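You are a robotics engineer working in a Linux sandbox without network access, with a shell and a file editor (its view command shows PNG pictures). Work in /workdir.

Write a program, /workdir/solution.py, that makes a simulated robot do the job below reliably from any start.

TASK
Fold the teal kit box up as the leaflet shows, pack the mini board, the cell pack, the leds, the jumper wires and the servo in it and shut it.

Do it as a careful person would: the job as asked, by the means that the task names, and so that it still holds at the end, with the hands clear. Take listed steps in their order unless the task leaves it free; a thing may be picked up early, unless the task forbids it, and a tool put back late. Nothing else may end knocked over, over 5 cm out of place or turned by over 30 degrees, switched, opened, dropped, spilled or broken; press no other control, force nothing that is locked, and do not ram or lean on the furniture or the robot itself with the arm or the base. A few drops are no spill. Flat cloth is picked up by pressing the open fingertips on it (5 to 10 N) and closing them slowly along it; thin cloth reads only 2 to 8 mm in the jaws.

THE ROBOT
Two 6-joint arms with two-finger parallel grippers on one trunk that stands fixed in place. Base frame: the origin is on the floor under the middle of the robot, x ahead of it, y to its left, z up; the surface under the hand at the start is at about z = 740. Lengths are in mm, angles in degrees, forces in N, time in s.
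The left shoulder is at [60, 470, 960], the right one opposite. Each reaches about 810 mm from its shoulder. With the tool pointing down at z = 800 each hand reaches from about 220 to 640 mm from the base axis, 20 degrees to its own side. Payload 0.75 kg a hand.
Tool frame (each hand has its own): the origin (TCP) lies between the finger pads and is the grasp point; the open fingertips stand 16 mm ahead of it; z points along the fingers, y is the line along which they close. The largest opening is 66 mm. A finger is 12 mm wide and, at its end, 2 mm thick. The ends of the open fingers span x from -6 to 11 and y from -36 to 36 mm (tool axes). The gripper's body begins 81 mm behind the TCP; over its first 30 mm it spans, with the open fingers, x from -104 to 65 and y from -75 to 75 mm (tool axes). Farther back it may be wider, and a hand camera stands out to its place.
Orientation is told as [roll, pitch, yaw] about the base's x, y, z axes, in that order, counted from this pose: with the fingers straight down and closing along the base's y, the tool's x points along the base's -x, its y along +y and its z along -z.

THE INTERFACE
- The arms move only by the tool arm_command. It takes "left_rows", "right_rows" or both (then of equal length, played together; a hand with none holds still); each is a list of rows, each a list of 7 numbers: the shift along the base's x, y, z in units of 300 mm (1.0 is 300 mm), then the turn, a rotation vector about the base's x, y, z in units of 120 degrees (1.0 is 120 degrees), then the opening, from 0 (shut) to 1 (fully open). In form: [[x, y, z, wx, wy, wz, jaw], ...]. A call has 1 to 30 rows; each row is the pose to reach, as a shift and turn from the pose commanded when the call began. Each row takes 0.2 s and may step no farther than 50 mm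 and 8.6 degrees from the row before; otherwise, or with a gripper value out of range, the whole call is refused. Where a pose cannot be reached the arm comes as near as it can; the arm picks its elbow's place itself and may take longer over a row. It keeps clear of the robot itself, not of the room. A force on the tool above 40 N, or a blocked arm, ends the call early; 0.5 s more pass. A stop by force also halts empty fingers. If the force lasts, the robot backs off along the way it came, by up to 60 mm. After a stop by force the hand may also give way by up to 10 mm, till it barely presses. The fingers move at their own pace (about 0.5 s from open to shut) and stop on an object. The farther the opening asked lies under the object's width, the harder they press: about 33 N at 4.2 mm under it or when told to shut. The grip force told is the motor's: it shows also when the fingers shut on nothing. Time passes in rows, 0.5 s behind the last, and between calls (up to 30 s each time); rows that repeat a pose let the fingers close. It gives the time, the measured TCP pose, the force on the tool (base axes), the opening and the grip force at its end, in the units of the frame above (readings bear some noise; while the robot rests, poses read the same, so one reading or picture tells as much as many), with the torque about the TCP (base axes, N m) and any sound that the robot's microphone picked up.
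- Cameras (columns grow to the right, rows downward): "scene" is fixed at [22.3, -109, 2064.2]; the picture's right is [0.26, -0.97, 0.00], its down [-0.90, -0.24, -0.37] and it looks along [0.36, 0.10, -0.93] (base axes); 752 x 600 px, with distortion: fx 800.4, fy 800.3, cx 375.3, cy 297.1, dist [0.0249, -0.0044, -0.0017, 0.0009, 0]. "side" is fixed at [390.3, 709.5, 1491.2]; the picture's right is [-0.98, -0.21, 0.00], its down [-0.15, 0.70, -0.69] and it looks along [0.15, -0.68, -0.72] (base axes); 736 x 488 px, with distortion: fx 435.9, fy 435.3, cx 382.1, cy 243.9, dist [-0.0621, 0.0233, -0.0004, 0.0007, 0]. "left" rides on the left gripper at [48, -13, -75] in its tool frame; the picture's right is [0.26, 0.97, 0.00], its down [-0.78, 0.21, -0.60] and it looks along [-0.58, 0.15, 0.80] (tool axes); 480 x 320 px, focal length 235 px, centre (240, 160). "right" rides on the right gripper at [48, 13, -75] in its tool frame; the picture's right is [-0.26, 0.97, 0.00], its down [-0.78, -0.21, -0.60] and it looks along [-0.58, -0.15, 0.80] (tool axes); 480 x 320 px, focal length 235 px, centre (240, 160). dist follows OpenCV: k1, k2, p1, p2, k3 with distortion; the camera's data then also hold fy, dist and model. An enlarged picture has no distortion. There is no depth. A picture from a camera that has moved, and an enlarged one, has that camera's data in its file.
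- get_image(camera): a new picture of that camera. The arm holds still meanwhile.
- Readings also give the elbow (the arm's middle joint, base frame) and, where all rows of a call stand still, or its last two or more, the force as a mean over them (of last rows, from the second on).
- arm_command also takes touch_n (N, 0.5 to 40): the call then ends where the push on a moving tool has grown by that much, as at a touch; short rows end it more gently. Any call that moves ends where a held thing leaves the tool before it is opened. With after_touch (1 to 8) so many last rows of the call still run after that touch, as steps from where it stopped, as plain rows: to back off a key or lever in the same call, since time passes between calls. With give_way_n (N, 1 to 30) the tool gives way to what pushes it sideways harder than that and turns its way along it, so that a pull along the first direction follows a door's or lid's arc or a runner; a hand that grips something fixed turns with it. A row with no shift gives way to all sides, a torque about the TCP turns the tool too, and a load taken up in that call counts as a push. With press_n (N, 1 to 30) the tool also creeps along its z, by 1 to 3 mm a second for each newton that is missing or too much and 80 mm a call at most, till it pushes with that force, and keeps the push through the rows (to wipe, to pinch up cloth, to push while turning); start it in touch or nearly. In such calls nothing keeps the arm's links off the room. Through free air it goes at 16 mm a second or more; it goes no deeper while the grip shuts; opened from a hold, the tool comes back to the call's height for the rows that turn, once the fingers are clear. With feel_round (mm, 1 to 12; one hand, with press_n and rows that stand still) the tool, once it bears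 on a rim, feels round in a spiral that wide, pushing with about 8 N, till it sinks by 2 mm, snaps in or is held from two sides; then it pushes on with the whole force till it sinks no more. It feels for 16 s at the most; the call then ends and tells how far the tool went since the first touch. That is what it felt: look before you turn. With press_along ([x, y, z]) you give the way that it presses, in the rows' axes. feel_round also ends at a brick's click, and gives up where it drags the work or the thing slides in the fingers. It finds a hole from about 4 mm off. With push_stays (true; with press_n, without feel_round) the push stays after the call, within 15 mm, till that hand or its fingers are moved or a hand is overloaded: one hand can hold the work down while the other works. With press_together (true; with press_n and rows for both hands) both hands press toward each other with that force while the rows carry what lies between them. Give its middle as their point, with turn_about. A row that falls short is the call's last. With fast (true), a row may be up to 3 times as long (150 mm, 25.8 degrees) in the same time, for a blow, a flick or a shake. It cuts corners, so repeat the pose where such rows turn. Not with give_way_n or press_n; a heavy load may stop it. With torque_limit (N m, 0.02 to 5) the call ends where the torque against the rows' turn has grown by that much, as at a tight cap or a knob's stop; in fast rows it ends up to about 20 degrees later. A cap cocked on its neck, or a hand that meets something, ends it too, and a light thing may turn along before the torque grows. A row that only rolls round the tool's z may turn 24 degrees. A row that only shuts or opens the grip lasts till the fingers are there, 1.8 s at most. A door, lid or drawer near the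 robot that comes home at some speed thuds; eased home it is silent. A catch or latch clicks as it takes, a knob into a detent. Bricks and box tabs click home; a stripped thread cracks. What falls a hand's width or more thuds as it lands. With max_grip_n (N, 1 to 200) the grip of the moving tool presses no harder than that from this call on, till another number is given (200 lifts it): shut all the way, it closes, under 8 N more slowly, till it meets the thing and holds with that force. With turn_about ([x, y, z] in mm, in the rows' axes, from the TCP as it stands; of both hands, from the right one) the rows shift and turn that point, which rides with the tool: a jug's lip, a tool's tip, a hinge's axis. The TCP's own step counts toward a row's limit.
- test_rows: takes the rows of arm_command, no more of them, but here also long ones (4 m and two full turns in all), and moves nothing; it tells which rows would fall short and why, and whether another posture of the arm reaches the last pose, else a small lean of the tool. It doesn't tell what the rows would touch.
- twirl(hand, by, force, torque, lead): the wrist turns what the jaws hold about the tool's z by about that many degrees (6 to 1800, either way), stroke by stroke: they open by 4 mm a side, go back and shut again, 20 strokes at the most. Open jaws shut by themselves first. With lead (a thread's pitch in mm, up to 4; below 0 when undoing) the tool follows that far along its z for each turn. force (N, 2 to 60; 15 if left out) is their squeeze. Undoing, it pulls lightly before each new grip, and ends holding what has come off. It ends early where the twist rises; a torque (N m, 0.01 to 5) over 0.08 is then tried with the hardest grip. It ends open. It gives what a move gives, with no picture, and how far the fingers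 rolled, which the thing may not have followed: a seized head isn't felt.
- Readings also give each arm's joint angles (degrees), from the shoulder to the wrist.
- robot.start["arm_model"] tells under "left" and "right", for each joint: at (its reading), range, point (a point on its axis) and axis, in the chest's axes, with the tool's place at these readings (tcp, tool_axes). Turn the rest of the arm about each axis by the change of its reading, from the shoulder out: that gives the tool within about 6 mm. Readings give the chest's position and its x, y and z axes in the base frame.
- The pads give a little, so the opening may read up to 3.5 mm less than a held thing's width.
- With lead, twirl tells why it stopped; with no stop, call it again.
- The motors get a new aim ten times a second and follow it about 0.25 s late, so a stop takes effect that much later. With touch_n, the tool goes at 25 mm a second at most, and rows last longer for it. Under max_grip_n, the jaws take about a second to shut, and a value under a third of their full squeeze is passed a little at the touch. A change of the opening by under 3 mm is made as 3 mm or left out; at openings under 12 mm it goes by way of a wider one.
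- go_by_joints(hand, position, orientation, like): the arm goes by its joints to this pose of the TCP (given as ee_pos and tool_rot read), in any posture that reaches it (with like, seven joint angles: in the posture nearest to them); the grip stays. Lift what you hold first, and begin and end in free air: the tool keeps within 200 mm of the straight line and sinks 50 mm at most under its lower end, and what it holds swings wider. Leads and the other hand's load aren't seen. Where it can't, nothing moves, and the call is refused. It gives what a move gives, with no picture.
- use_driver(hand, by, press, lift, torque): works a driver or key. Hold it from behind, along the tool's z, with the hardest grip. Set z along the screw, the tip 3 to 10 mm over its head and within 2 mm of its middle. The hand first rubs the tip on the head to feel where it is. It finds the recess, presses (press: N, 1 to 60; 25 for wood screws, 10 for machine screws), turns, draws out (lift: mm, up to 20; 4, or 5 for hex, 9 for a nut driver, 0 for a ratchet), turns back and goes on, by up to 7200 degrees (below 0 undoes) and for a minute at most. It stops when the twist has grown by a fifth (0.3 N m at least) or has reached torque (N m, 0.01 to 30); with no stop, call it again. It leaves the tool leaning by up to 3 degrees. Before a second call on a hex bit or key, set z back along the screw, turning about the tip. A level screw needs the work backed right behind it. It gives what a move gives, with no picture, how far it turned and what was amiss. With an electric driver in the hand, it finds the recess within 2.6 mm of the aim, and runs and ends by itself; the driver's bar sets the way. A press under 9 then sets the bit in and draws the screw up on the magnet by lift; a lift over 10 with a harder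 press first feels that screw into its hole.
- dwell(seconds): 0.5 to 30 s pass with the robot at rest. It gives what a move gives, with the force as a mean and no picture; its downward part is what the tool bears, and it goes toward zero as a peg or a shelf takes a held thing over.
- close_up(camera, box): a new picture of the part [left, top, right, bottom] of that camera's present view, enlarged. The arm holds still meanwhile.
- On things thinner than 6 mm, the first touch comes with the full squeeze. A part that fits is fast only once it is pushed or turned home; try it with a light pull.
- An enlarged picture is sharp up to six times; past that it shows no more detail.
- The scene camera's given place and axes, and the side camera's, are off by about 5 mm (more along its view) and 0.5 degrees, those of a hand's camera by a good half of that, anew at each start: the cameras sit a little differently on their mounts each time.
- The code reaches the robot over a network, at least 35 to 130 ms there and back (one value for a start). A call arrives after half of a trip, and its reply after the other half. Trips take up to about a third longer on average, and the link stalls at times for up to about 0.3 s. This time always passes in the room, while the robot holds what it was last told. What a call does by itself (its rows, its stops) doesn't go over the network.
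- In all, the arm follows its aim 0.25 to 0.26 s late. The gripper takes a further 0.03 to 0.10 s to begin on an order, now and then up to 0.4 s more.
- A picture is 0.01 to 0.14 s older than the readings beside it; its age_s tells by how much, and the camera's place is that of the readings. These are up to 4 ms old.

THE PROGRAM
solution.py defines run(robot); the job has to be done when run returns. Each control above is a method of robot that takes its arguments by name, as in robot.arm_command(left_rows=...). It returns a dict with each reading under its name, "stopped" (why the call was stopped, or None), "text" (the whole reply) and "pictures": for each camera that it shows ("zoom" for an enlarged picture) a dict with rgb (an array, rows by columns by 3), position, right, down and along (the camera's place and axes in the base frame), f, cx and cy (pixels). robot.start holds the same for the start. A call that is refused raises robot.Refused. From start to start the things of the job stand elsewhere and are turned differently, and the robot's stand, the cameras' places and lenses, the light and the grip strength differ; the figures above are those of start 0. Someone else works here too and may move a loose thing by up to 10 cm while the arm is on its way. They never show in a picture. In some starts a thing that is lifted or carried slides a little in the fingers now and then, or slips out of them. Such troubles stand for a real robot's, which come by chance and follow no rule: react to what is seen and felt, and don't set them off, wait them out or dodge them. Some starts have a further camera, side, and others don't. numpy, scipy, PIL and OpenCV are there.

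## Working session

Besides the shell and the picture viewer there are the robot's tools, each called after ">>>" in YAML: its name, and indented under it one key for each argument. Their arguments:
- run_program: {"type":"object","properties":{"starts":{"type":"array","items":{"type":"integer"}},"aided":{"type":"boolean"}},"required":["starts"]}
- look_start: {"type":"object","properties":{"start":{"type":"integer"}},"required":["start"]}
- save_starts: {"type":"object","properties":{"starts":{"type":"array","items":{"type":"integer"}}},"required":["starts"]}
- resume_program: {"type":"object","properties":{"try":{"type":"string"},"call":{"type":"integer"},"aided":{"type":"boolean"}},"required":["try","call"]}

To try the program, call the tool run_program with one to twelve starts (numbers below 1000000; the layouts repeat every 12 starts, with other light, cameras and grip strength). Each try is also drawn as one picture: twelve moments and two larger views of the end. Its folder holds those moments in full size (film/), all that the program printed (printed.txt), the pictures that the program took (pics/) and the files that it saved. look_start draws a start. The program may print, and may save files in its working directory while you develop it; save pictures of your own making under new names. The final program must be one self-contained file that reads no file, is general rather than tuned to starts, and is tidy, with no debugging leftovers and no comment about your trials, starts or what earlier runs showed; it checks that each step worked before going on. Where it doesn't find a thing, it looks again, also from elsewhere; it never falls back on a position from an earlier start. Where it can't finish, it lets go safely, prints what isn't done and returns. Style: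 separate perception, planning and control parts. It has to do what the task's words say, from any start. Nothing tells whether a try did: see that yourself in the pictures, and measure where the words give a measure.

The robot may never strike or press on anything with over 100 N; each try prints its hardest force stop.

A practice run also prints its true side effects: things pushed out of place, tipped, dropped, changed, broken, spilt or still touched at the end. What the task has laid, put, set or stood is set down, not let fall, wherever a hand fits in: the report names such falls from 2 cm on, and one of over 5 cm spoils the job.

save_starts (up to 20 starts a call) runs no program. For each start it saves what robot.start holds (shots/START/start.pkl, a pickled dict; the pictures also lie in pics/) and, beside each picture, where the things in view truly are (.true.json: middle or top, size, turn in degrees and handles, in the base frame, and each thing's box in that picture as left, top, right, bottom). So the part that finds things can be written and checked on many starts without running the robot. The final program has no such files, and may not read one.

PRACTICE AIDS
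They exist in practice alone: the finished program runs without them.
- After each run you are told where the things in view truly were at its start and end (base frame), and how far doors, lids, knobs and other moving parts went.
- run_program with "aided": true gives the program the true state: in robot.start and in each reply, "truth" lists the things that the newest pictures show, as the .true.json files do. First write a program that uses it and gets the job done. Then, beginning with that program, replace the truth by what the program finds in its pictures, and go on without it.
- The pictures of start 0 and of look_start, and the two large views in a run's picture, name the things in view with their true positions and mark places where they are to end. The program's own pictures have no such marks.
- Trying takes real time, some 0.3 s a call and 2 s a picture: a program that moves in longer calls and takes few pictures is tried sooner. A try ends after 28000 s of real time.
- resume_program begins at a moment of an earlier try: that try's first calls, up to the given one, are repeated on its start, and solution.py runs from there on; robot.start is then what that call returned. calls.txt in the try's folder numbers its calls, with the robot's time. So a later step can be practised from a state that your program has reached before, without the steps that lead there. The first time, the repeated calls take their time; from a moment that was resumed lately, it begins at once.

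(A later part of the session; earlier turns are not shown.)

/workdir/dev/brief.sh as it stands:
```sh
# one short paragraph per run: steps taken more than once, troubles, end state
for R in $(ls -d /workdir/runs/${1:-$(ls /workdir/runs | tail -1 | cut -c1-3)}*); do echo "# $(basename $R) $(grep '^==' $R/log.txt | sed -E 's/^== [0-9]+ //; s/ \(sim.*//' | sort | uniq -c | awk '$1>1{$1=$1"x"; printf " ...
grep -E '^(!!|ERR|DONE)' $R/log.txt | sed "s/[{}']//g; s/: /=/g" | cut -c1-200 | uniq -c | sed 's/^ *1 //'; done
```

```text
truly, at the start (base frame, mm): teal kit box middle [397.0, 6.0, 741.0], turned 20.0 degrees; mini board middle [438.0, -372.0, 748.0], turned -51.0 degrees; teal kit box inside top [396.0, 8.0, 743.0], turned 20.0 degrees; cell pack middle [437.0, -277.0, 748.0], turned -85.0 degrees; leds middle [303.0, -343.0, 748.0], turned 69.0 degrees; jumper wires middle [544.0, -239.0, 748.0], turned -45.0 degrees; servo middle [314.0, -211.0, 749.0], turned -50.0 degrees; teal kit box left side middle [283.0, -35.0, 741.0], turned to 0.0 degrees (shut 90.0, open 0.0); teal kit box back wall middle [359.0, 110.0, 741.0], turned to -0.0 degrees (shut 90.0, open 0.0); teal kit box left back ear middle [247.0, 66.0, 741.0], turned to 0.0 degrees (shut 90.0, open 0.0); teal kit box front wall middle [434.0, -98.0, 741.0], turned to -0.0 degrees (shut 90.0, open 0.0); teal kit box left front ear middle [320.0, -136.0, 741.0], turned to -0.0 degrees (shut 90.0, open 0.0); teal kit box right side middle [510.0, 47.0, 741.0], turned to -0.0 degrees (shut 90.0, open 0.0); teal kit box wall top middle [445.0, -129.0, 741.0], turned to -0.0 degrees (shut 90.0, open 0.0); teal kit box right back ear middle [473.0, 148.0, 741.0], turned to 0.0 degrees (shut 90.0,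 open 0.0); teal kit box lid middle [323.0, 209.0, 741.0], turned to -0.0 degrees (shut 90.0, open 0.0)
truly, at the end (base frame, mm): teal kit box middle [402.0, -127.0, 741.0], turned 0.0 degrees; mini board middle [365.0, -97.0, 751.0], turned -90.0 degrees; teal kit box inside top [402.0, -126.0, 743.0], turned 0.0 degrees; cell pack middle [448.0, -157.0, 751.0], turned -90.0 degrees; leds middle [404.0, -166.0, 751.0], turned 90.0 degrees; jumper wires middle [415.0, -93.0, 751.0], turned -90.0 degrees; servo middle [359.0, -163.0, 752.0], turned 90.0 degrees; green keycap middle [345.0, 492.0, 746.0], turned -88.0 degrees; white keycap middle [397.0, 493.0, 746.0], turned -96.0 degrees; purple keycap middle [345.0, 442.0, 746.0], turned -92.0 degrees; keypad case middle [445.0, 613.0, 757.0], turned -90.0 degrees; blue keycap middle [397.0, 443.0, 746.0], turned -94.0 degrees; pink keycap middle [449.0, 492.0, 746.0], turned -89.0 degrees; orange keycap middle [345.0, 393.0, 746.0], turned -87.0 degrees; yellow keycap middle [449.0, 443.0, 746.0], turned -83.0 degrees; red keycap middle [397.0, 393.0, 746.0], turned -90.0 degrees
truly, parts that move: teal kit box left side turns from 90 (shut) to 0 (open) degrees: 0 at the start, 0 to 161.8 on the way, 89.6 at the end; teal kit box back wall turns from 90 (shut) to 0 (open) degrees: -0 at the start, -0.1 to 90.4 on the way, 87.9 at the end; teal kit box left back ear turns from 90 (shut) to 0 (open) degrees: 0 at the start, -78.8 to 166.5 on the way, 89.5 at the end; teal kit box front wall turns from 90 (shut) to 0 (open) degrees: -0 at the start, -0 to 90.4 on the way, 89.5 at the end; teal kit box left front ear turns from 90 (shut) to 0 (open) degrees: -0 at the start, -78.9 to 166.3 on the way, 89.6 at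 the end; teal kit box right side turns from 90 (shut) to 0 (open) degrees: -0 at the start, -0 to 161.8 on the way, 89.6 at the end; teal kit box wall top turns from 90 (shut) to 0 (open) degrees: -0 at the start, -0.2 to 98 on the way, 89.4 at the end; teal kit box right back ear turns from 90 (shut) to 0 (open) degrees: 0 at the start, -78.8 to 165.3 on the way, 89.5 at the end

start 358: the program ran to its end; ended at 975 s after 638 calls; force stops 0; side effects: none; picture: runs/076_start358/film.png
truly, at the start (base frame, mm): teal kit box middle [412.0, 95.0, 741.0], turned -18.0 degrees; mini board middle [283.0, -230.0, 748.0], turned 164.0 degrees; teal kit box inside top [413.0, 96.0, 743.0], turned -18.0 degrees; cell pack middle [422.0, -317.0, 748.0], turned 13.0 degrees; leds middle [617.0, -209.0, 748.0], turned -172.0 degrees; jumper wires middle [460.0, -176.0, 748.0], turned -87.0 degrees; servo middle [513.0, -286.0, 749.0], turned 89.0 degrees; teal kit box left front ear middle [264.0, 30.0, 741.0], turned to -0.0 degrees (shut 90.0, open 0.0); teal kit box front wall middle [378.0, -11.0, 741.0], turned to -0.0 degrees (shut 90.0, open 0.0); teal kit box left side middle [297.0, 132.0, 741.0], turned to 0.0 degrees (shut 90.0, open 0.0); teal kit box wall top middle [368.0, -41.0, 741.0], turned to -0.0 degrees (shut 90.0, open 0.0); teal kit box inner wall middle [358.0, -72.0, 741.0], turned to -0.0 degrees (shut 90.0, open 0.0); teal kit box left back ear middle [331.0, 235.0, 741.0], turned to 0.0 degrees (shut 90.0, open 0.0); teal kit box right front ear middle [493.0, -45.0, 741.0], turned to -0.0 degrees (shut 90.0, open 0.0); teal kit box back wall middle [446.0, 200.0, 741.0], turned to -0.0 degrees (shut 90.0, open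 0.0); teal kit box right side middle [527.0, 57.0, 741.0], turned to -0.0 degrees (shut 90.0, open 0.0)
truly, at the end (base frame, mm): teal kit box middle [403.0, -137.0, 741.0], turned 1.0 degrees; mini board middle [368.0, -105.0, 751.0], turned -89.0 degrees; teal kit box inside top [403.0, -135.0, 743.0], turned 1.0 degrees; cell pack middle [451.0, -165.0, 751.0], turned 91.0 degrees; leds middle [406.0, -175.0, 751.0], turned -89.0 degrees; jumper wires middle [418.0, -104.0, 751.0], turned -89.0 degrees; servo middle [360.0, -175.0, 752.0], turned 89.0 degrees; green keycap middle [295.0, 542.0, 746.0], turned -88.0 degrees; white keycap middle [347.0, 543.0, 746.0], turned -96.0 degrees; purple keycap middle [295.0, 492.0, 746.0], turned -92.0 degrees; blue keycap middle [347.0, 493.0, 746.0], turned -94.0 degrees; pink keycap middle [399.0, 542.0, 746.0], turned -89.0 degrees; yellow keycap middle [399.0, 493.0, 746.0], turned -83.0 degrees; keypad case middle [395.0, 663.0, 757.0], turned -90.0 degrees; orange keycap middle [295.0, 443.0, 746.0], turned -87.0 degrees; red keycap middle [347.0, 443.0, 746.0], turned -90.0 degrees
truly, parts that move: teal kit box left front ear turns from 90 (shut) to 0 (open) degrees: -0 at the start, -76.6 to 169.2 on the way, 89.6 at the end; teal kit box front wall turns from 90 (shut) to 0 (open) degrees: -0 at the start, -0.1 to 90.4 on the way, 89.5 at the end; teal kit box left side turns from 90 (shut) to 0 (open) degrees: 0 at the start, 0 to 161.5 on the way, 89.6 at the end; teal kit box wall top turns from 90 (shut) to 0 (open) degrees: -0 at the start, -0.1 to 97.9 on the way, 88.8 at the end; teal kit box inner wall turns from 90 (shut) to 0 (open) degrees: -0 at the start, -0 to 111 on the way, 90.5 at the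 end; teal kit box left back ear turns from 90 (shut) to 0 (open) degrees: 0 at the start, -78.7 to 169.7 on the way, 89.5 at the end; teal kit box right front ear turns from 90 (shut) to 0 (open) degrees: -0 at the start, -78.9 to 168.7 on the way, 89.6 at the end; teal kit box back wall turns from 90 (shut) to 0 (open) degrees: -0 at the start, -0.1 to 90.4 on the way, 87.9 at the end

start 359: the program ran to its end; ended at 1031 s after 660 calls; force stops 0; side effects: none; picture: runs/076_start359/film.png
truly, at the start (base frame, mm): teal kit box middle [472.0, 147.0, 741.0], turned -18.0 degrees; mini board middle [519.0, -233.0, 748.0], turned 2.0 degrees; teal kit box inside top [473.0, 148.0, 743.0], turned -18.0 degrees; cell pack middle [499.0, -135.0, 748.0], turned 92.0 degrees; leds middle [392.0, -205.0, 748.0], turned 14.0 degrees; jumper wires middle [671.0, -125.0, 748.0], turned 53.0 degrees; servo middle [617.0, -213.0, 749.0], turned 166.0 degrees; teal kit box left front ear middle [324.0, 83.0, 741.0], turned to -0.0 degrees (shut 90.0, open 0.0); teal kit box left side middle [358.0, 185.0, 741.0], turned to 0.0 degrees (shut 90.0, open 0.0); teal kit box front wall middle [437.0, 42.0, 741.0], turned to -0.0 degrees (shut 90.0, open 0.0); teal kit box wall top middle [427.0, 11.0, 741.0], turned to -0.0 degrees (shut 90.0, open 0.0); teal kit box inner wall middle [417.0, -19.0, 741.0], turned to -0.0 degrees (shut 90.0, open 0.0); teal kit box left back ear middle [392.0, 287.0, 741.0], turned to 0.0 degrees (shut 90.0, open 0.0); teal kit box back wall middle [508.0, 252.0, 741.0], turned to -0.0 degrees (shut 90.0, open 0.0); teal kit box right front ear middle [553.0, 7.0, 741.0], turned to -0.0 degrees (shut 90.0,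 open 0.0); teal kit box right side middle [587.0, 109.0, 741.0], turned to -0.0 degrees (shut 90.0, open 0.0)
truly, at the end (base frame, mm): teal kit box middle [400.0, -128.0, 741.0], turned 0.0 degrees; mini board middle [360.0, -99.0, 751.0], turned -91.0 degrees; teal kit box inside top [400.0, -127.0, 743.0], turned 0.0 degrees; cell pack middle [449.0, -161.0, 751.0], turned -90.0 degrees; leds middle [403.0, -168.0, 751.0], turned -91.0 degrees; jumper wires middle [411.0, -97.0, 751.0], turned 90.0 degrees; servo middle [357.0, -168.0, 752.0], turned 90.0 degrees; purple keycap middle [395.0, 542.0, 746.0], turned -92.0 degrees; green keycap middle [395.0, 592.0, 746.0], turned -88.0 degrees; orange keycap middle [395.0, 492.0, 746.0], turned -87.0 degrees; blue keycap middle [447.0, 542.0, 746.0], turned -94.0 degrees; white keycap middle [447.0, 592.0, 746.0], turned -96.0 degrees; red keycap middle [447.0, 492.0, 746.0], turned -90.0 degrees; yellow keycap middle [499.0, 542.0, 746.0], turned -83.0 degrees; pink keycap middle [499.0, 592.0, 746.0], turned -89.0 degrees; keypad case middle [495.0, 712.0, 757.0], turned -90.0 degrees
truly, parts that move: teal kit box left front ear turns from 90 (shut) to 0 (open) degrees: -0 at the start, -76.9 to 166.6 on the way, 89.6 at the end; teal kit box left side turns from 90 (shut) to 0 (open) degrees: 0 at the start, 0 to 161.5 on the way, 89.6 at the end; teal kit box front wall turns from 90 (shut) to 0 (open) degrees: -0 at the start, -0 to 90.4 on the way, 89.5 at the end; teal kit box wall top turns from 90 (shut) to 0 (open) degrees: -0 at the start, -0.1 to 98.3 on the way, 89 at the end; teal kit box inner wall turns from 90 (shut) to 0 (open) degrees: -0 at the start, -0.9 to 108.9 on the way, 90.3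 at the end; teal kit box left back ear turns from 90 (shut) to 0 (open) degrees: 0 at the start, -78.5 to 165.7 on the way, 89.5 at the end; teal kit box back wall turns from 90 (shut) to 0 (open) degrees: -0 at the start, -0.1 to 90.4 on the way, 87.9 at the end; teal kit box right front ear turns from 90 (shut) to 0 (open) degrees: -0 at the start, -78.9 to 165.5 on the way, 89.6 at the end
```

```bash
cd /workdir; sh dev/brief.sh 076; grep -n "==" runs/076_start349/log.txt | tail -30
```

```text
# 076_start338 2x move the box for the near wall; 
DONE 617 sim 908 real 509 FW=90, WT=90, nfe=90, IW=90, NW=90, ffe=90, FAR=90, BW=88, nbe=90, LID=94, nwg=88, fbe=90, fwg=89, TK=86
# 076_start348 2x pack the jumper wires; 
!! scene sees servo [0.1 0.2] -1 [44. 36. 18.]
DONE 617 sim 914 real 506 NW=90, nbe=90, BW=88, nfe=90, FW=90, nwg=88, WT=89, LID=94, FAR=90, TK=86, fbe=90, fwg=89, ffe=90, IW=90
# 076_start349 6x move the box for the lid; 7x shut the lid; 
ERR Trouble(could not shut the lid) take:93 < take:74 < work:87 < go:94
# 076_start350 
DONE 616 sim 914 real 517 FW=90, IW=90, NW=90, nfe=90, WT=89, ffe=90, BW=88, nbe=90, FAR=90, LID=94, nwg=88, fbe=90, fwg=89, TK=86
# 076_start351 3x pack the jumper wires; 
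!! scene sees jumper wires None None None
!! pack the jumper wires=the jumper wires is no longer where it was
DONE 622 sim 974 real 530 NW=90, nbe=90, nfe=90, BW=88, FW=90, nwg=88, WT=89, IW=90, LID=94, fbe=90, fwg=89, FAR=90, TK=85, ffe=90
# 076_start352 2x pack the leds; 
!! scene sees jumper wires [  2.3 -14.7] 0 [70. 30. 16.]
DONE 631 sim 935 real 508 NW=90, nbe=90, nfe=90, BW=89, IW=90, FW=90, nwg=88, WT=89, LID=94, TK=86, fbe=91, FAR=90, fwg=89, ffe=90
# 076_start353 
DONE 601 sim 908 real 501 NW=90, nfe=90, nbe=90, FW=90, WT=90, BW=88, IW=90, nwg=88, FAR=90, LID=94, fbe=90, fwg=89, ffe=90, TK=86
# 076_start354 
!! scene sees servo None None None
DONE 600 sim 888 real 498 NW=90, nfe=90, FW=90, nbe=90, WT=89, IW=90, BW=88, FAR=90, ffe=90, LID=94, nwg=88, fbe=90, fwg=89, TK=86
# 076_start355 
DONE 599 sim 919 real 502 nfe=90, FW=90, WT=90, NW=90, IW=89, nbe=90, ffe=90, BW=88, FAR=90, nwg=88, TK=86, LID=94, fbe=90, fwg=89
# 076_start357 
DONE 599 sim 900 real 491 NW=90, BW=88, nbe=90, FW=90, nfe=90, FAR=90, WT=89, fbe=90, LID=94, nwg=89, fwg=89, ffe=90, IW=90, TK=86
# 076_start358 2x move the box for the front; 
!! scene sees leds [ 1.6 -3.7] 0 [48. 34. 17.]
DONE 638 sim 974 real 528 nfe=90, FW=90, NW=90, WT=89, IW=90, nbe=90, ffe=90, BW=88, FAR=90, LID=94, nwg=90, fbe=90, fwg=90, TK=86
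# 076_start359 2x pack the jumper wires; 2x put the mini board aside; 
DONE 660 sim 1031 real 536 nfe=90, NW=90, FW=90, WT=89, IW=90, nbe=90, BW=88, ffe=90, FAR=90, nwg=88, LID=94, fbe=90, fwg=89, TK=86
205:== 256 fold the near back ear (sim 325 real 203)
220:== 274 fold the far back ear (sim 359 real 222)
235:== 292 fold the near front ear (sim 392 real 241)
250:== 310 fold the far front ear (sim 426 real 259)
265:== 328 square the walls (sim 460 real 277)
283:== 349 crease the wall's top (sim 490 real 293)
300:== 369 fold the front wall (sim 524 real 311)
331:== 405 move the box for the near wing (sim 583 real 341)
340:== 416 fold the near wing (sim 599 real 350)
362:== 441 fold the far wing (sim 639 real 369)
383:== 465 crease the tuck (sim 679 real 388)
400:== 485 fold the back wall (sim 714 real 405)
411:== 501 pack the leds (sim 747 real 423)
429:== 521 pack the mini board (sim 773 real 438)
447:== 541 pack the jumper wires (sim 801 real 454)
465:== 561 pack the servo (sim 829 real 469)
483:== 581 pack the cell pack (sim 856 real 485)
501:== 601 shut the lid (sim 885 real 497)
534:== 639 move the box for the lid (sim 948 real 532)
543:== 648 shut the lid (sim 964 real 537)
576:== 686 move the box for the lid (sim 1024 real 568)
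585:== 695 shut the lid (sim 1040 real 573)
618:== 733 move the box for the lid (sim 1099 real 606)
627:== 742 shut the lid (sim 1115 real 611)
660:== 782 move the box for the lid (sim 1175 real 649)
669:== 791 shut the lid (sim 1192 real 656)
702:== 829 move the box for the lid (sim 1253 real 693)
711:== 838 shut the lid (sim 1269 real 699)
752:== 886 move the box for the lid (sim 1342 real 741)
761:== 895 shut the lid (sim 1360 real 746)
```

```bash
cd /workdir; ls runs/076_start349; cat src/h_job.py
```

```text
calls.txt
film
film.png
kept.pkl
log.txt
pics
printed.txt
shots_-1.pkl
shots_1.pkl
solution.py

# ======================================================================== the job

# Hand poses over the blank for calibrating an arm: u, v, height, the fingers' slant along u and v, their roll.
CALIBRATION_POSES = [(-40, 90, 130, 0, 0.2, -60), (-60, 60, 110, 0.3, 0.6, -80), (40, 60, 120, 0.5, 0.3, -50),
                     (60, 20, 110, 0.1, 0.9, -20), (-20, 40, 140, -0.3, 0.8, 0), (-80, 0, 120, -0.2, 0.3, 20),
                     (0, 20, 130, 0.4, 0.5, 50), (60, 40, 110, 0.6, 0.6, 80), (-60, -20, 110, 0.2, 1, 30),
                     (0, 0, 100, 0, 0.6, -30)]
MOST_TRIES = 6
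EARS = {f"{SIDE[s]} {END[f]} ear": (s, f) for f in (1, -1) for s in SIDE}
WALL_DOUBTS = [{f"{side} wall": angles(72, 96)} for side in SIDE.values()]
FRONT_DOUBTS = [{"front wall": angles(0, 90, 15), "wall top": (50, 90), "inner wall": (0, 30, 60, 90)},
                {"front wall": angles(0, 93, 3)}]
LID_DOUBTS = [{"back wall": angles(0, 90, 6), "lid": (0, 15, 30, 45, 60, 75, 91)},
              {"back wall": angles(0, 91)}, {"lid": angles(-3, 93)}]
TUCK_DOUBT = {"tuck": angles(0, 90)}


class Step:
    """A piece of work: what it is called, how it is done, and the folds that it may change."""

    def __init__(self, name, action, doubts=()):
        self.name, self.action, self.doubts = name, action, doubts


class Job:
    """Decides from what is seen which step comes next, and repeats those that did not work."""

    def __init__(self, robot):
        self.rig = Rig(robot)
        self.eyes = Eyes(self.rig)
        self.folder, self.packer = Folder(self.rig, self.eyes), Packer(self.rig, self.eyes)
        self.tries, self.passed = collections.Counter(), set()
        self.table, self.stations = None, {}
        self.to_do = [("folding the tray", self.next_for_tray), ("folding the lid", self.next_for_lid),
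                      ("packing", self.next_for_packing), ("shutting the lid", self.next_for_shutting)]

    @property
    def box(self):
        return self.eyes.box

    def prepare(self):
        """Find the things, and learn from pictures of the blank where the hands truly are."""
        self.rig.park(*HANDS)
        self.eyes.find_blank()
        for hand in HANDS:
            if not any(self.calibrate(hand) for _ in range(3)):
                raise Trouble(f"the {hand} hand's camera does not find the blank")
        self.eyes.survey()
        offset = np.mean([arm.model.errors[6:8] for arm in self.rig.arms.values()], 0)
        self.table = self.eyes.table
        self.stations = plan_stations(self.table, self.box, offset)

    def calibrate(self, hand):
        arm, box, side, shots = self.rig.arms[hand], self.box, 1 if hand == "left" else -1, []
        for u, v, z, slant_u, slant_v, roll in CALIBRATION_POSES:
            R = tool_axes([slant_u, -side * slant_v, -1], about_z(side * (roll - 55)) @ Y)
            tips = (box.at(u, v * side, z) + np.array([-0.5, 0.7 * side, 0]) * back for back in range(0, 200, 15))
            tip = next((p for p in tips if can_work_at(arm, p, R, 15)), None)
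            if tip is not None:
                with contextlib.suppress(Trouble):      # a picture from short of the pose serves as well
                    self.rig.move(speed=200, spin=40, **{hand: Aim(tip, R, OPENING)})
                shots.append((*self.rig.hand_view(hand), box))
        self.rig.park(hand)
        if not self.eyes.look().is_near(box, 1.5, 0.5):
            return False
        agreeing, miss = calibrate_arm(arm.model, shots)
        if agreeing < 300 or miss > 0.8:
            arm.model.errors[:] = 0
            return False
        arm.adopt()
        try:
            touch = self.folder.touch(hand)
        except Trouble:
            touch = None
        self.rig.park(hand)
        if touch:
            calibrate_arm(arm.model, shots, [touch])
            arm.adopt()
        self.eyes.look()
        return bool(touch)

    def work(self):
        while self.to_do:
            step = self.to_do[0][1]()
            if step:
                self.take(step)
            else:
                self.to_do.pop(0)

    def take(self, step):
        if self.tries[step.name] >= MOST_TRIES:
            raise Trouble(f"could not {step.name}")
        try:
            step.action()
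        except Trouble as trouble:
            print(f"{step.name}: {trouble}")
            self.let_go()
        self.tries[step.name] += 1
        self.clear_view()
        self.eyes.look(*step.doubts)

    def clear_view(self):
        """Park both hands; one that finds the other in its way gets a second turn."""
        for hand in HANDS * 2:
            with contextlib.suppress(Trouble):
                self.rig.park(hand)

    def let_go(self):
        """Loosen any grip and draw back the hands that are at work, the one that holds the box down last."""
        for arm in sorted(self.rig.arms.values(), key=lambda arm: -arm.tip[2]):
            with contextlib.suppress(Trouble):
                arm.adopt()
                if 3 < arm.width < OPENING - 3:
                    self.rig.move(hold=2, **{arm.name: Aim(jaw=min(OPENING, arm.width + 16), force=0)})
                if arm.tip[2] < TABLE + 200:
                    self.rig.back_off(arm.name, 70)

    def at_station(self, station, step):
        """The step, or first what brings the box to the station for it and makes room there."""
        goal, eyes, moving = self.stations[station], self.eyes, f"move the box for the {station}"
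        slack = 0.5 if self.tries[step.name] >= 2 and self.tries[moving] < 4 else 1
        there = self.box.is_near(goal, 14 * slack, 3.5 * slack)
        there = there and (has_foothold(self.table, self.box, station) or self.tries[moving] > 2)
        eyes.survey()
        if not there:
            self.packer.search()
        path = [self.box] if there else plan_drag(eyes.table, self.box, goal)
        zone = work_zone(self.box, path, self.stations, station)
        for name, packet in sorted(eyes.packets.items(), key=lambda item: item[1].origin[0]):
            in_the_way = Plan.read(zone, packet.footprint(-8 if there else 0)).any()
            if in_the_way and not is_stowed(self.box, packet, -10) and self.tries[f"put the {name} aside"] < 5:
                return Step(f"put the {name} aside", lambda: self.packer.put_aside(name, zone))
        move = self.folder.tow if self.front_stands() else self.folder.drag
        return step if there else Step(moving, lambda: move(path))

    def stands(self, panel, least):
        """Whether a panel is folded far enough. One that has passed before may since have been pushed back a little."""
        if self.box[panel] < (min(least, 68) if panel in self.passed else least):
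            return False
        self.passed.add(panel)
        return True

    def front_stands(self):
        """Whether the front wall is upright, which it stays only while the inner wall is hooked over the ears."""
        return self.box["front wall"] > 80

    def next_for_tray(self):
        box, folder, tries = self.box, self.folder, self.tries
        if self.front_stands():
            folder.expect({"wall top": 90, "inner wall": 90})
            n = tries["seat the tabs"]
            step = Step("seat the tabs", lambda: folder.fold_front(n + 1), FRONT_DOUBTS + WALL_DOUBTS)
            return None if self.rig.clicks >= 2 or n >= 2 else self.at_station("front", step)
        for s, side in SIDE.items():
            wall = f"{side} wall"
            ears = [ear for ear in EARS if ear.startswith(side)]
            n = tries[f"fold the {wall}"]
            if not self.stands(wall, 85.5 - n):
                doubts = [{wall: angles(0, 99)}, *({ear: angles(-60, 15, 3)} for ear in ears)]
                return self.at_station(wall, Step(f"fold the {wall}", lambda: folder.fold_wall(s, n), doubts))
        for ear, (s, f) in EARS.items():
            if box[ear] < 78 and (f > 0 or box["front wall"] < 20):
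                doubts = WALL_DOUBTS + [{ear: angles(-60, 111)}]
                return self.at_station("front", Step(f"fold the {ear}", lambda: folder.fold_ear(s, f), doubts))
        n = tries["square the walls"]
        leaning = [s for s, side in SIDE.items() if box[f"{side} wall"] < 86 - n]
        if leaning:
            step = Step("square the walls", lambda: folder.square_walls(leaning, n), WALL_DOUBTS)
            return self.at_station("front", step)
        if box["front wall"] < 20 and not self.stands("wall top", 35):
            n = tries["crease the wall's top"]
            return self.at_station("front", Step("crease the wall's top", lambda: folder.crease_wall_top(n),
                                                 [{"wall top": angles(0, 75), "inner wall": (0,)}]))
        n = tries["fold the front wall"]
        step = Step("fold the front wall", lambda: folder.fold_front(n), FRONT_DOUBTS + WALL_DOUBTS)
        return self.at_station("front", step)

    def next_for_lid(self):
        box, folder, tries = self.box, self.folder, self.tries
        if box["back wall"] > 15:
            return None
        for s, side in SIDE.items():
            wing = f"{side} wing"
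            n = tries[f"fold the {wing}"]
            if not self.stands(wing, 86.5 - n):
                step = Step(f"fold the {wing}", lambda: folder.fold_wing(s, n), [{wing: angles(0, 105)}])
                return self.at_station(wing if wing in LID_STATIONS else "lid", step)
        if box["tuck"] < 38:
            n = tries["crease the tuck"]
            return self.at_station("lid", Step("crease the tuck", lambda: folder.crease_tuck(n), [TUCK_DOUBT]))
        return self.at_station("lid", Step("fold the back wall", folder.fold_back_wall, LID_DOUBTS))

    def next_for_packing(self):
        eyes, shoulder = self.eyes, self.rig.right.model.chain.shoulder
        eyes.survey()
        self.packer.search()
        effort = {name: np.linalg.norm(packet.origin - shoulder) + 100 * self.tries[f"pack the {name}"]
                  for name, packet in eyes.packets.items() if not is_stowed(self.box, packet)}
        if effort:
            name = min(effort, key=effort.get)
            n = self.tries[f"pack the {name}"]
            step = Step(f"pack the {name}", lambda: self.packer.stow(name, n))
            return step if self.box.is_near(self.stations["lid"], 25, 10) else self.at_station("lid", step)
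        for name in PACKETS:
            if name not in eyes.packets:
                return Step(f"find the {name}", lambda: None)
        return None

    def next_for_shutting(self):
        if self.box["back wall"] > 82 and self.box["lid"] > 82:
            return None
        step = Step("shut the lid", self.folder.shut_lid, LID_DOUBTS + [TUCK_DOUBT])
        return step if self.box.is_near(self.stations["lid"], 25, 10) else self.at_station("lid", step)


def run(robot):
    job = Job(robot)
    try:
        job.prepare()
        job.work()
        print("The kit box is folded, packed and shut.")
    except Exception as trouble:
        job.let_go()
        job.clear_view()
        print(f"Stopped: {trouble}. Not done: {', '.join(name for name, _ in job.to_do)}.")
```

```bash
cd /workdir; sed -n 498,580p runs/076_start349/log.txt | cut -c1-260; grep -n "def shut_lid" src/f_fold.py
```

```text
  hand sees cell pack [3.5 5.7] 0 [54. 32. 16.]
  597 clear_view:107 R 47,-48,165 e -1,-3,-5 F 0,0,-3 | 
  599 look [ 410.1 -125.5] 0.8 q0.97 err [-1.4  0.2  0.8] LID=-2(12)
== 601 shut the lid (sim 885 real 497)
  602 press:24 R -1,-82,110 e -1,0,-0 F -3,-2,2 | 
  603 look [ 410.1 -125.5] 0.8 q0.96 err [-1.4  0.2  0.8] LID=-2(12)
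  604 press:28 R -0,-81,74 e -0,1,-0 F 1,0,3 | 
  605 press:29 R -1,-80,61 e -1,2,-0 F -1,-2,23 | 
  606 look [ 410.1 -125.5] 0.8 q0.96 err [-1.4  0.2  0.8] LID=-2(12)
  607 shut_lid:438 L -0,345,55 e -0,2,-2 F -3,1,3 | LID=-1 
  608 shut_lid:439 L 0,61,92 e 0,-5,15 F -6,12,13 | BW=90 nbe=91 LID=38 fbe=90 
  609 shut_lid:442 R 1,-137,134 e 1,-2,-1 F 4,2,-2 | box(402,-127,0 y1 t0) nbe=94 nwg=85 fbe=93 
  610 tuck_in:412 L 4,56,82 e 4,-3,15 F -6,10,14 R -2,-133,109 e -2,2,-1 F -4,-2,0 | box(405,-139,0 y1 t0) 
  611 tuck_in:416 R 0,-128,118 e 0,-3,-2 F -0,-0,-3 | 
  612 tuck_in:417 R -7,-54,92 e -7,8,1 F -3,-2,2 | 
  613 tuck_in:420 L 6,55,84 e 6,-4,19 F -7,12,16 R -5,-56,83 e -5,7,0 F 0,-1,3 | box(406,-142,0 y1 t0) TK=53 
  614 tuck_in:420 L 6,53,84 e 6,-5,22 F -7,12,17 R -5,-58,74 e -5,7,-1 F -1,-1,4 | box(407,-144,0 y1 t0) TK=64 
  615 tuck_in:420 L 7,51,85 e 7,-6,26 F -7,13,18 R -3,-61,67 e -3,8,1 F 2,2,4 | box(408,-147,0 y1 t0) TK=71 
  616 tuck_in:421 R -1,-110,128 e -1,-0,-2 F 1,1,-2 | TK=45 
  617 tuck_in:422 L 9,52,76 e 9,-4,22 F -5,12,18 | box(410,-155,0 y1 t0) nbe=91 fbe=90 
  618 tuck_in:412 L 4,63,62 e 4,3,-5 F 7,-5,-1 R -1,-133,108 e -1,2,-2 F -5,-2,1 | LID=31 
  619 tuck_in:416 R -1,-128,118 e -1,-3,-2 F -0,-0,-4 | box(410,-159,0 y2 t0) LID=24 
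  620 tuck_in:417 R -7,-51,90 e -7,11,-0 F -5,-3,1 | nwg=81 
  621 tuck_in:420 L -3,62,55 e -3,3,-10 F -4,7,2 R -9,-51,83 e -9,12,-0 F -0,0,2 | box(410,-195,0 y4 t0) NW=90 BW=67 nbe=89 LID=22 fbe=88 
  622 tuck_in:420 L -1,61,55 e -1,4,-7 F -5,8,2 R -8,-55,73 e -8,10,-2 F -0,1,2 | 
  623 tuck_in:420 L -2,62,51 e -2,5,-9 F -6,9,2 R -6,-59,66 e -6,10,0 F 0,0,1 | 
  624 tuck_in:421 R -1,-111,130 e -1,-1,0 F -1,1,-3 | box(410,-197,0 y4 t0) 
  625 tuck_in:422 L -3,61,43 e -3,5,-11 F -6,10,2 | 
  626 shut_lid:447 R -1,-55,83 e -1,-0,-2 F 1,-0,3 | 
  627 shut_lid:448 L -1,58,41 e -1,3,-6 F -7,10,0 | box(411,-199,0 y3 t0) 
  628 shut_lid:450 R -8,-91,78 e -1,-0,-3 F 4,1,-4 | 
  629 shut_lid:451 R 0,-167,124 e 0,-2,-1 F 1,1,-3 | 
  630 shut_lid:452 L -0,88,99 e 1,0,-6 F 7,-7,-2 | BW=58 TK=40 
  631 clear_view:107 L 0,88,164 e 1,-0,-6 F 0,1,-3 | 
  633 clear_view:107 R -1,-167,169 e -1,-2,-1 F -1,0,-4 | fbe=86 
637 look [ 418.6 -200.7] 2.8 q0.76 err [-1.8  0.   0.8] BW=24(58) LID=45(22) nwg=86(81) TK=10(40)
== 639 move the box for the lid (sim 948 real 532)
  640 tow:94 R -8,-79,90 e -3,-1,-3 F -1,-1,2 | 
  641 look [ 418.6 -200.7] 2.8 q0.73 err [-1.9 -0.   0.8] BW=24(58) LID=45(22) nwg=86(81) TK=10(40)
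  642 tow:97 R -2,-81,41 e -2,-3,-3 F 1,1,5 w8.5 | box(411,-201,0 y3 t0) IW=91 
  643 tow:98 R -18,-14,41 e -3,-4,-3 F -4,-4,0 w8.5 | box(395,-137,1 y1 t0) 
  644 tow:100 R -1,-80,43 e -1,-2,-1 F -3,-4,2 | WT=89 
  645 tow:101 R -7,-80,92 e -1,-0,-1 F 0,0,-4 | 
  646 clear_view:107 R -8,-81,167 e -2,-1,-3 F -1,1,-3 | 
  648 look [ 403.2 -137.6] 0.3 q0.70 err [-1.2  0.   0.4] BW=24(58) LID=45(22) nwg=86(81) TK=10(40)
== 648 shut the lid (sim 964 real 537)
  649 press:24 R 0,-84,107 e 0,-2,-3 F -4,-3,1 | 
  650 look [ 403.2 -137.5] 0.3 q0.70 err [-1.2  0.1  0.4] BW=24(58) LID=45(22) nwg=86(81) TK=10(40)
  651 press:28 R -2,-84,71 e -2,-2,-3 F 1,-0,2 | 
  652 press:29 R -2,-82,61 e -2,0,-1 F 0,-2,22 | 
  653 look [ 403.5 -136.9] 0.5 q0.71 err [-0.9 -0.2  0.5] BW=24(58) LID=45(22) nwg=86(81) TK=10(40)
  654 shut_lid:438 L -1,200,33 e -1,-1,2 F -3,2,3 | BW=41 LID=18 
  655 shut_lid:439 L 6,74,74 e 6,7,-4 F -5,16,7 | box(403,-141,6 y-2 t4) BW=91 nbe=94 LID=38 fbe=95 
  656 shut_lid:442 R -0,-135,134 e -0,-0,-1 F -3,0,-0 | box(394,-163,0 y2 t0) nbe=90 LID=28 fbe=90 TK=44 
  657 tuck_in:412 L -4,58,66 e -4,-2,-1 F -6,9,5 R -2,-134,108 e -2,1,-2 F -4,-2,0 | LID=38 
  658 tuck_in:416 R -1,-126,118 e -1,-1,-2 F 0,0,-4 | box(397,-166,0 y2 t0) TK=46 
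  659 tuck_in:417 R 1,-58,89 e 1,4,-2 F -4,-5,2 | LID=36 TK=59 
  660 tuck_in:420 L -3,59,64 e -3,0,-1 F -6,10,6 R -1,-58,82 e -1,5,-1 F 2,-1,3 | TK=66 
  661 tuck_in:420 L -0,57,65 e -0,-1,3 F -7,11,8 R -1,-60,75 e -1,5,0 F 2,-1,3 | box(398,-169,0 y1 t0) LID=38 TK=73 
  662 tuck_in:420 L 0,56,66 e 0,-1,6 F -7,11,9 R -2,-63,66 e -2,6,-0 F 2,0,4 | box(399,-171,0 y1 t0) TK=80 
  663 tuck_in:421 R 2,-111,126 e 2,-1,-4 F 0,-1,-3 | TK=46 
  664 tuck_in:422 L 3,54,64 e 3,-2,10 F -6,11,13 | box(400,-176,0 y1 t0) 
  665 tuck_in:412 L -1,63,55 e -1,3,-12 F 7,-7,-3 R 1,-136,107 e 1,-1,-3 F -4,-1,1 | box(401,-178,0 y1 t0) BW=87 LID=24 
  666 tuck_in:416 R 0,-127,118 e 0,-2,-2 F -1,-0,-4 | 
  667 tuck_in:417 R -7,-51,90 e -7,11,-1 F -5,-3,2 | 
  668 tuck_in:420 L -3,62,56 e -3,3,-9 F -5,9,1 R -9,-51,84 e -9,12,0 F 0,2,2 | box(400,-200,0 y3 t0) BW=73 LID=22 
  669 tuck_in:420 L -1,61,55 e -1,3,-7 F -6,9,3 R -6,-55,76 e -6,10,1 F -1,1,2 | box(401,-203,0 y3 t0) 
  670 tuck_in:420 L -1,60,53 e -1,3,-7 F -6,9,2 R -6,-58,68 e -6,11,2 F 1,2,2 | 
  671 tuck_in:421 R 2,-112,127 e 2,-2,-3 F -0,1,-3 | 
  672 tuck_in:422 L -1,61,46 e -1,5,-9 F -6,10,1 | box(401,-206,0 y2 t0) BW=71 LID=19 
  673 shut_lid:447 R 1,-54,83 e 1,1,-2 F 2,-0,3 | 
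  674 shut_lid:448 L -0,59,43 e -0,3,-4 F -6,9,2 | box(401,-209,0 y2 t0) fbe=88 
  675 shut_lid:450 R -7,-89,81 e -1,0,-2 F 5,2,-4 | BW=70 
  676 shut_lid:451 R -1,-167,124 e -1,-2,-1 F 1,-0,-3 | 
  677 shut_lid:452 L -1,90,100 e -0,1,-5 F 7,-9,-2 | BW=58 LID=21 
  678 clear_view:107 L 1,92,163 e 1,3,-7 F 0,0,-3 | 
  680 clear_view:107 R 1,-167,167 e 1,-2,-3 F -0,0,-3 | fbe=86 
684 look [ 409.1 -210.6] 1.7 q0.84 err [-1.4  0.   0.7] BW=37(58) LID=26(22) nwg=86(80) TK=43(45)
== 686 move the box for the lid (sim 1024 real 568)
  687 tow:94 R -8,-80,91 e -3,-2,-3 F 1,0,2 | 
  688 look [ 408.9 -210.8] 1.7 q0.84 err [-1.5 -0.1  0.7] BW=38(58) nwg=86(80)
  689 tow:97 R -2,-78,46 e -2,-0,2 F -5,-2,19 w8.5 | 
  690 tow:98 R -2,-5,45 e 4,-5,1 F -3,-5,7 w8.5 | box(402,-137,0 y1 t0) 
385:    def shut_lid(self):
```

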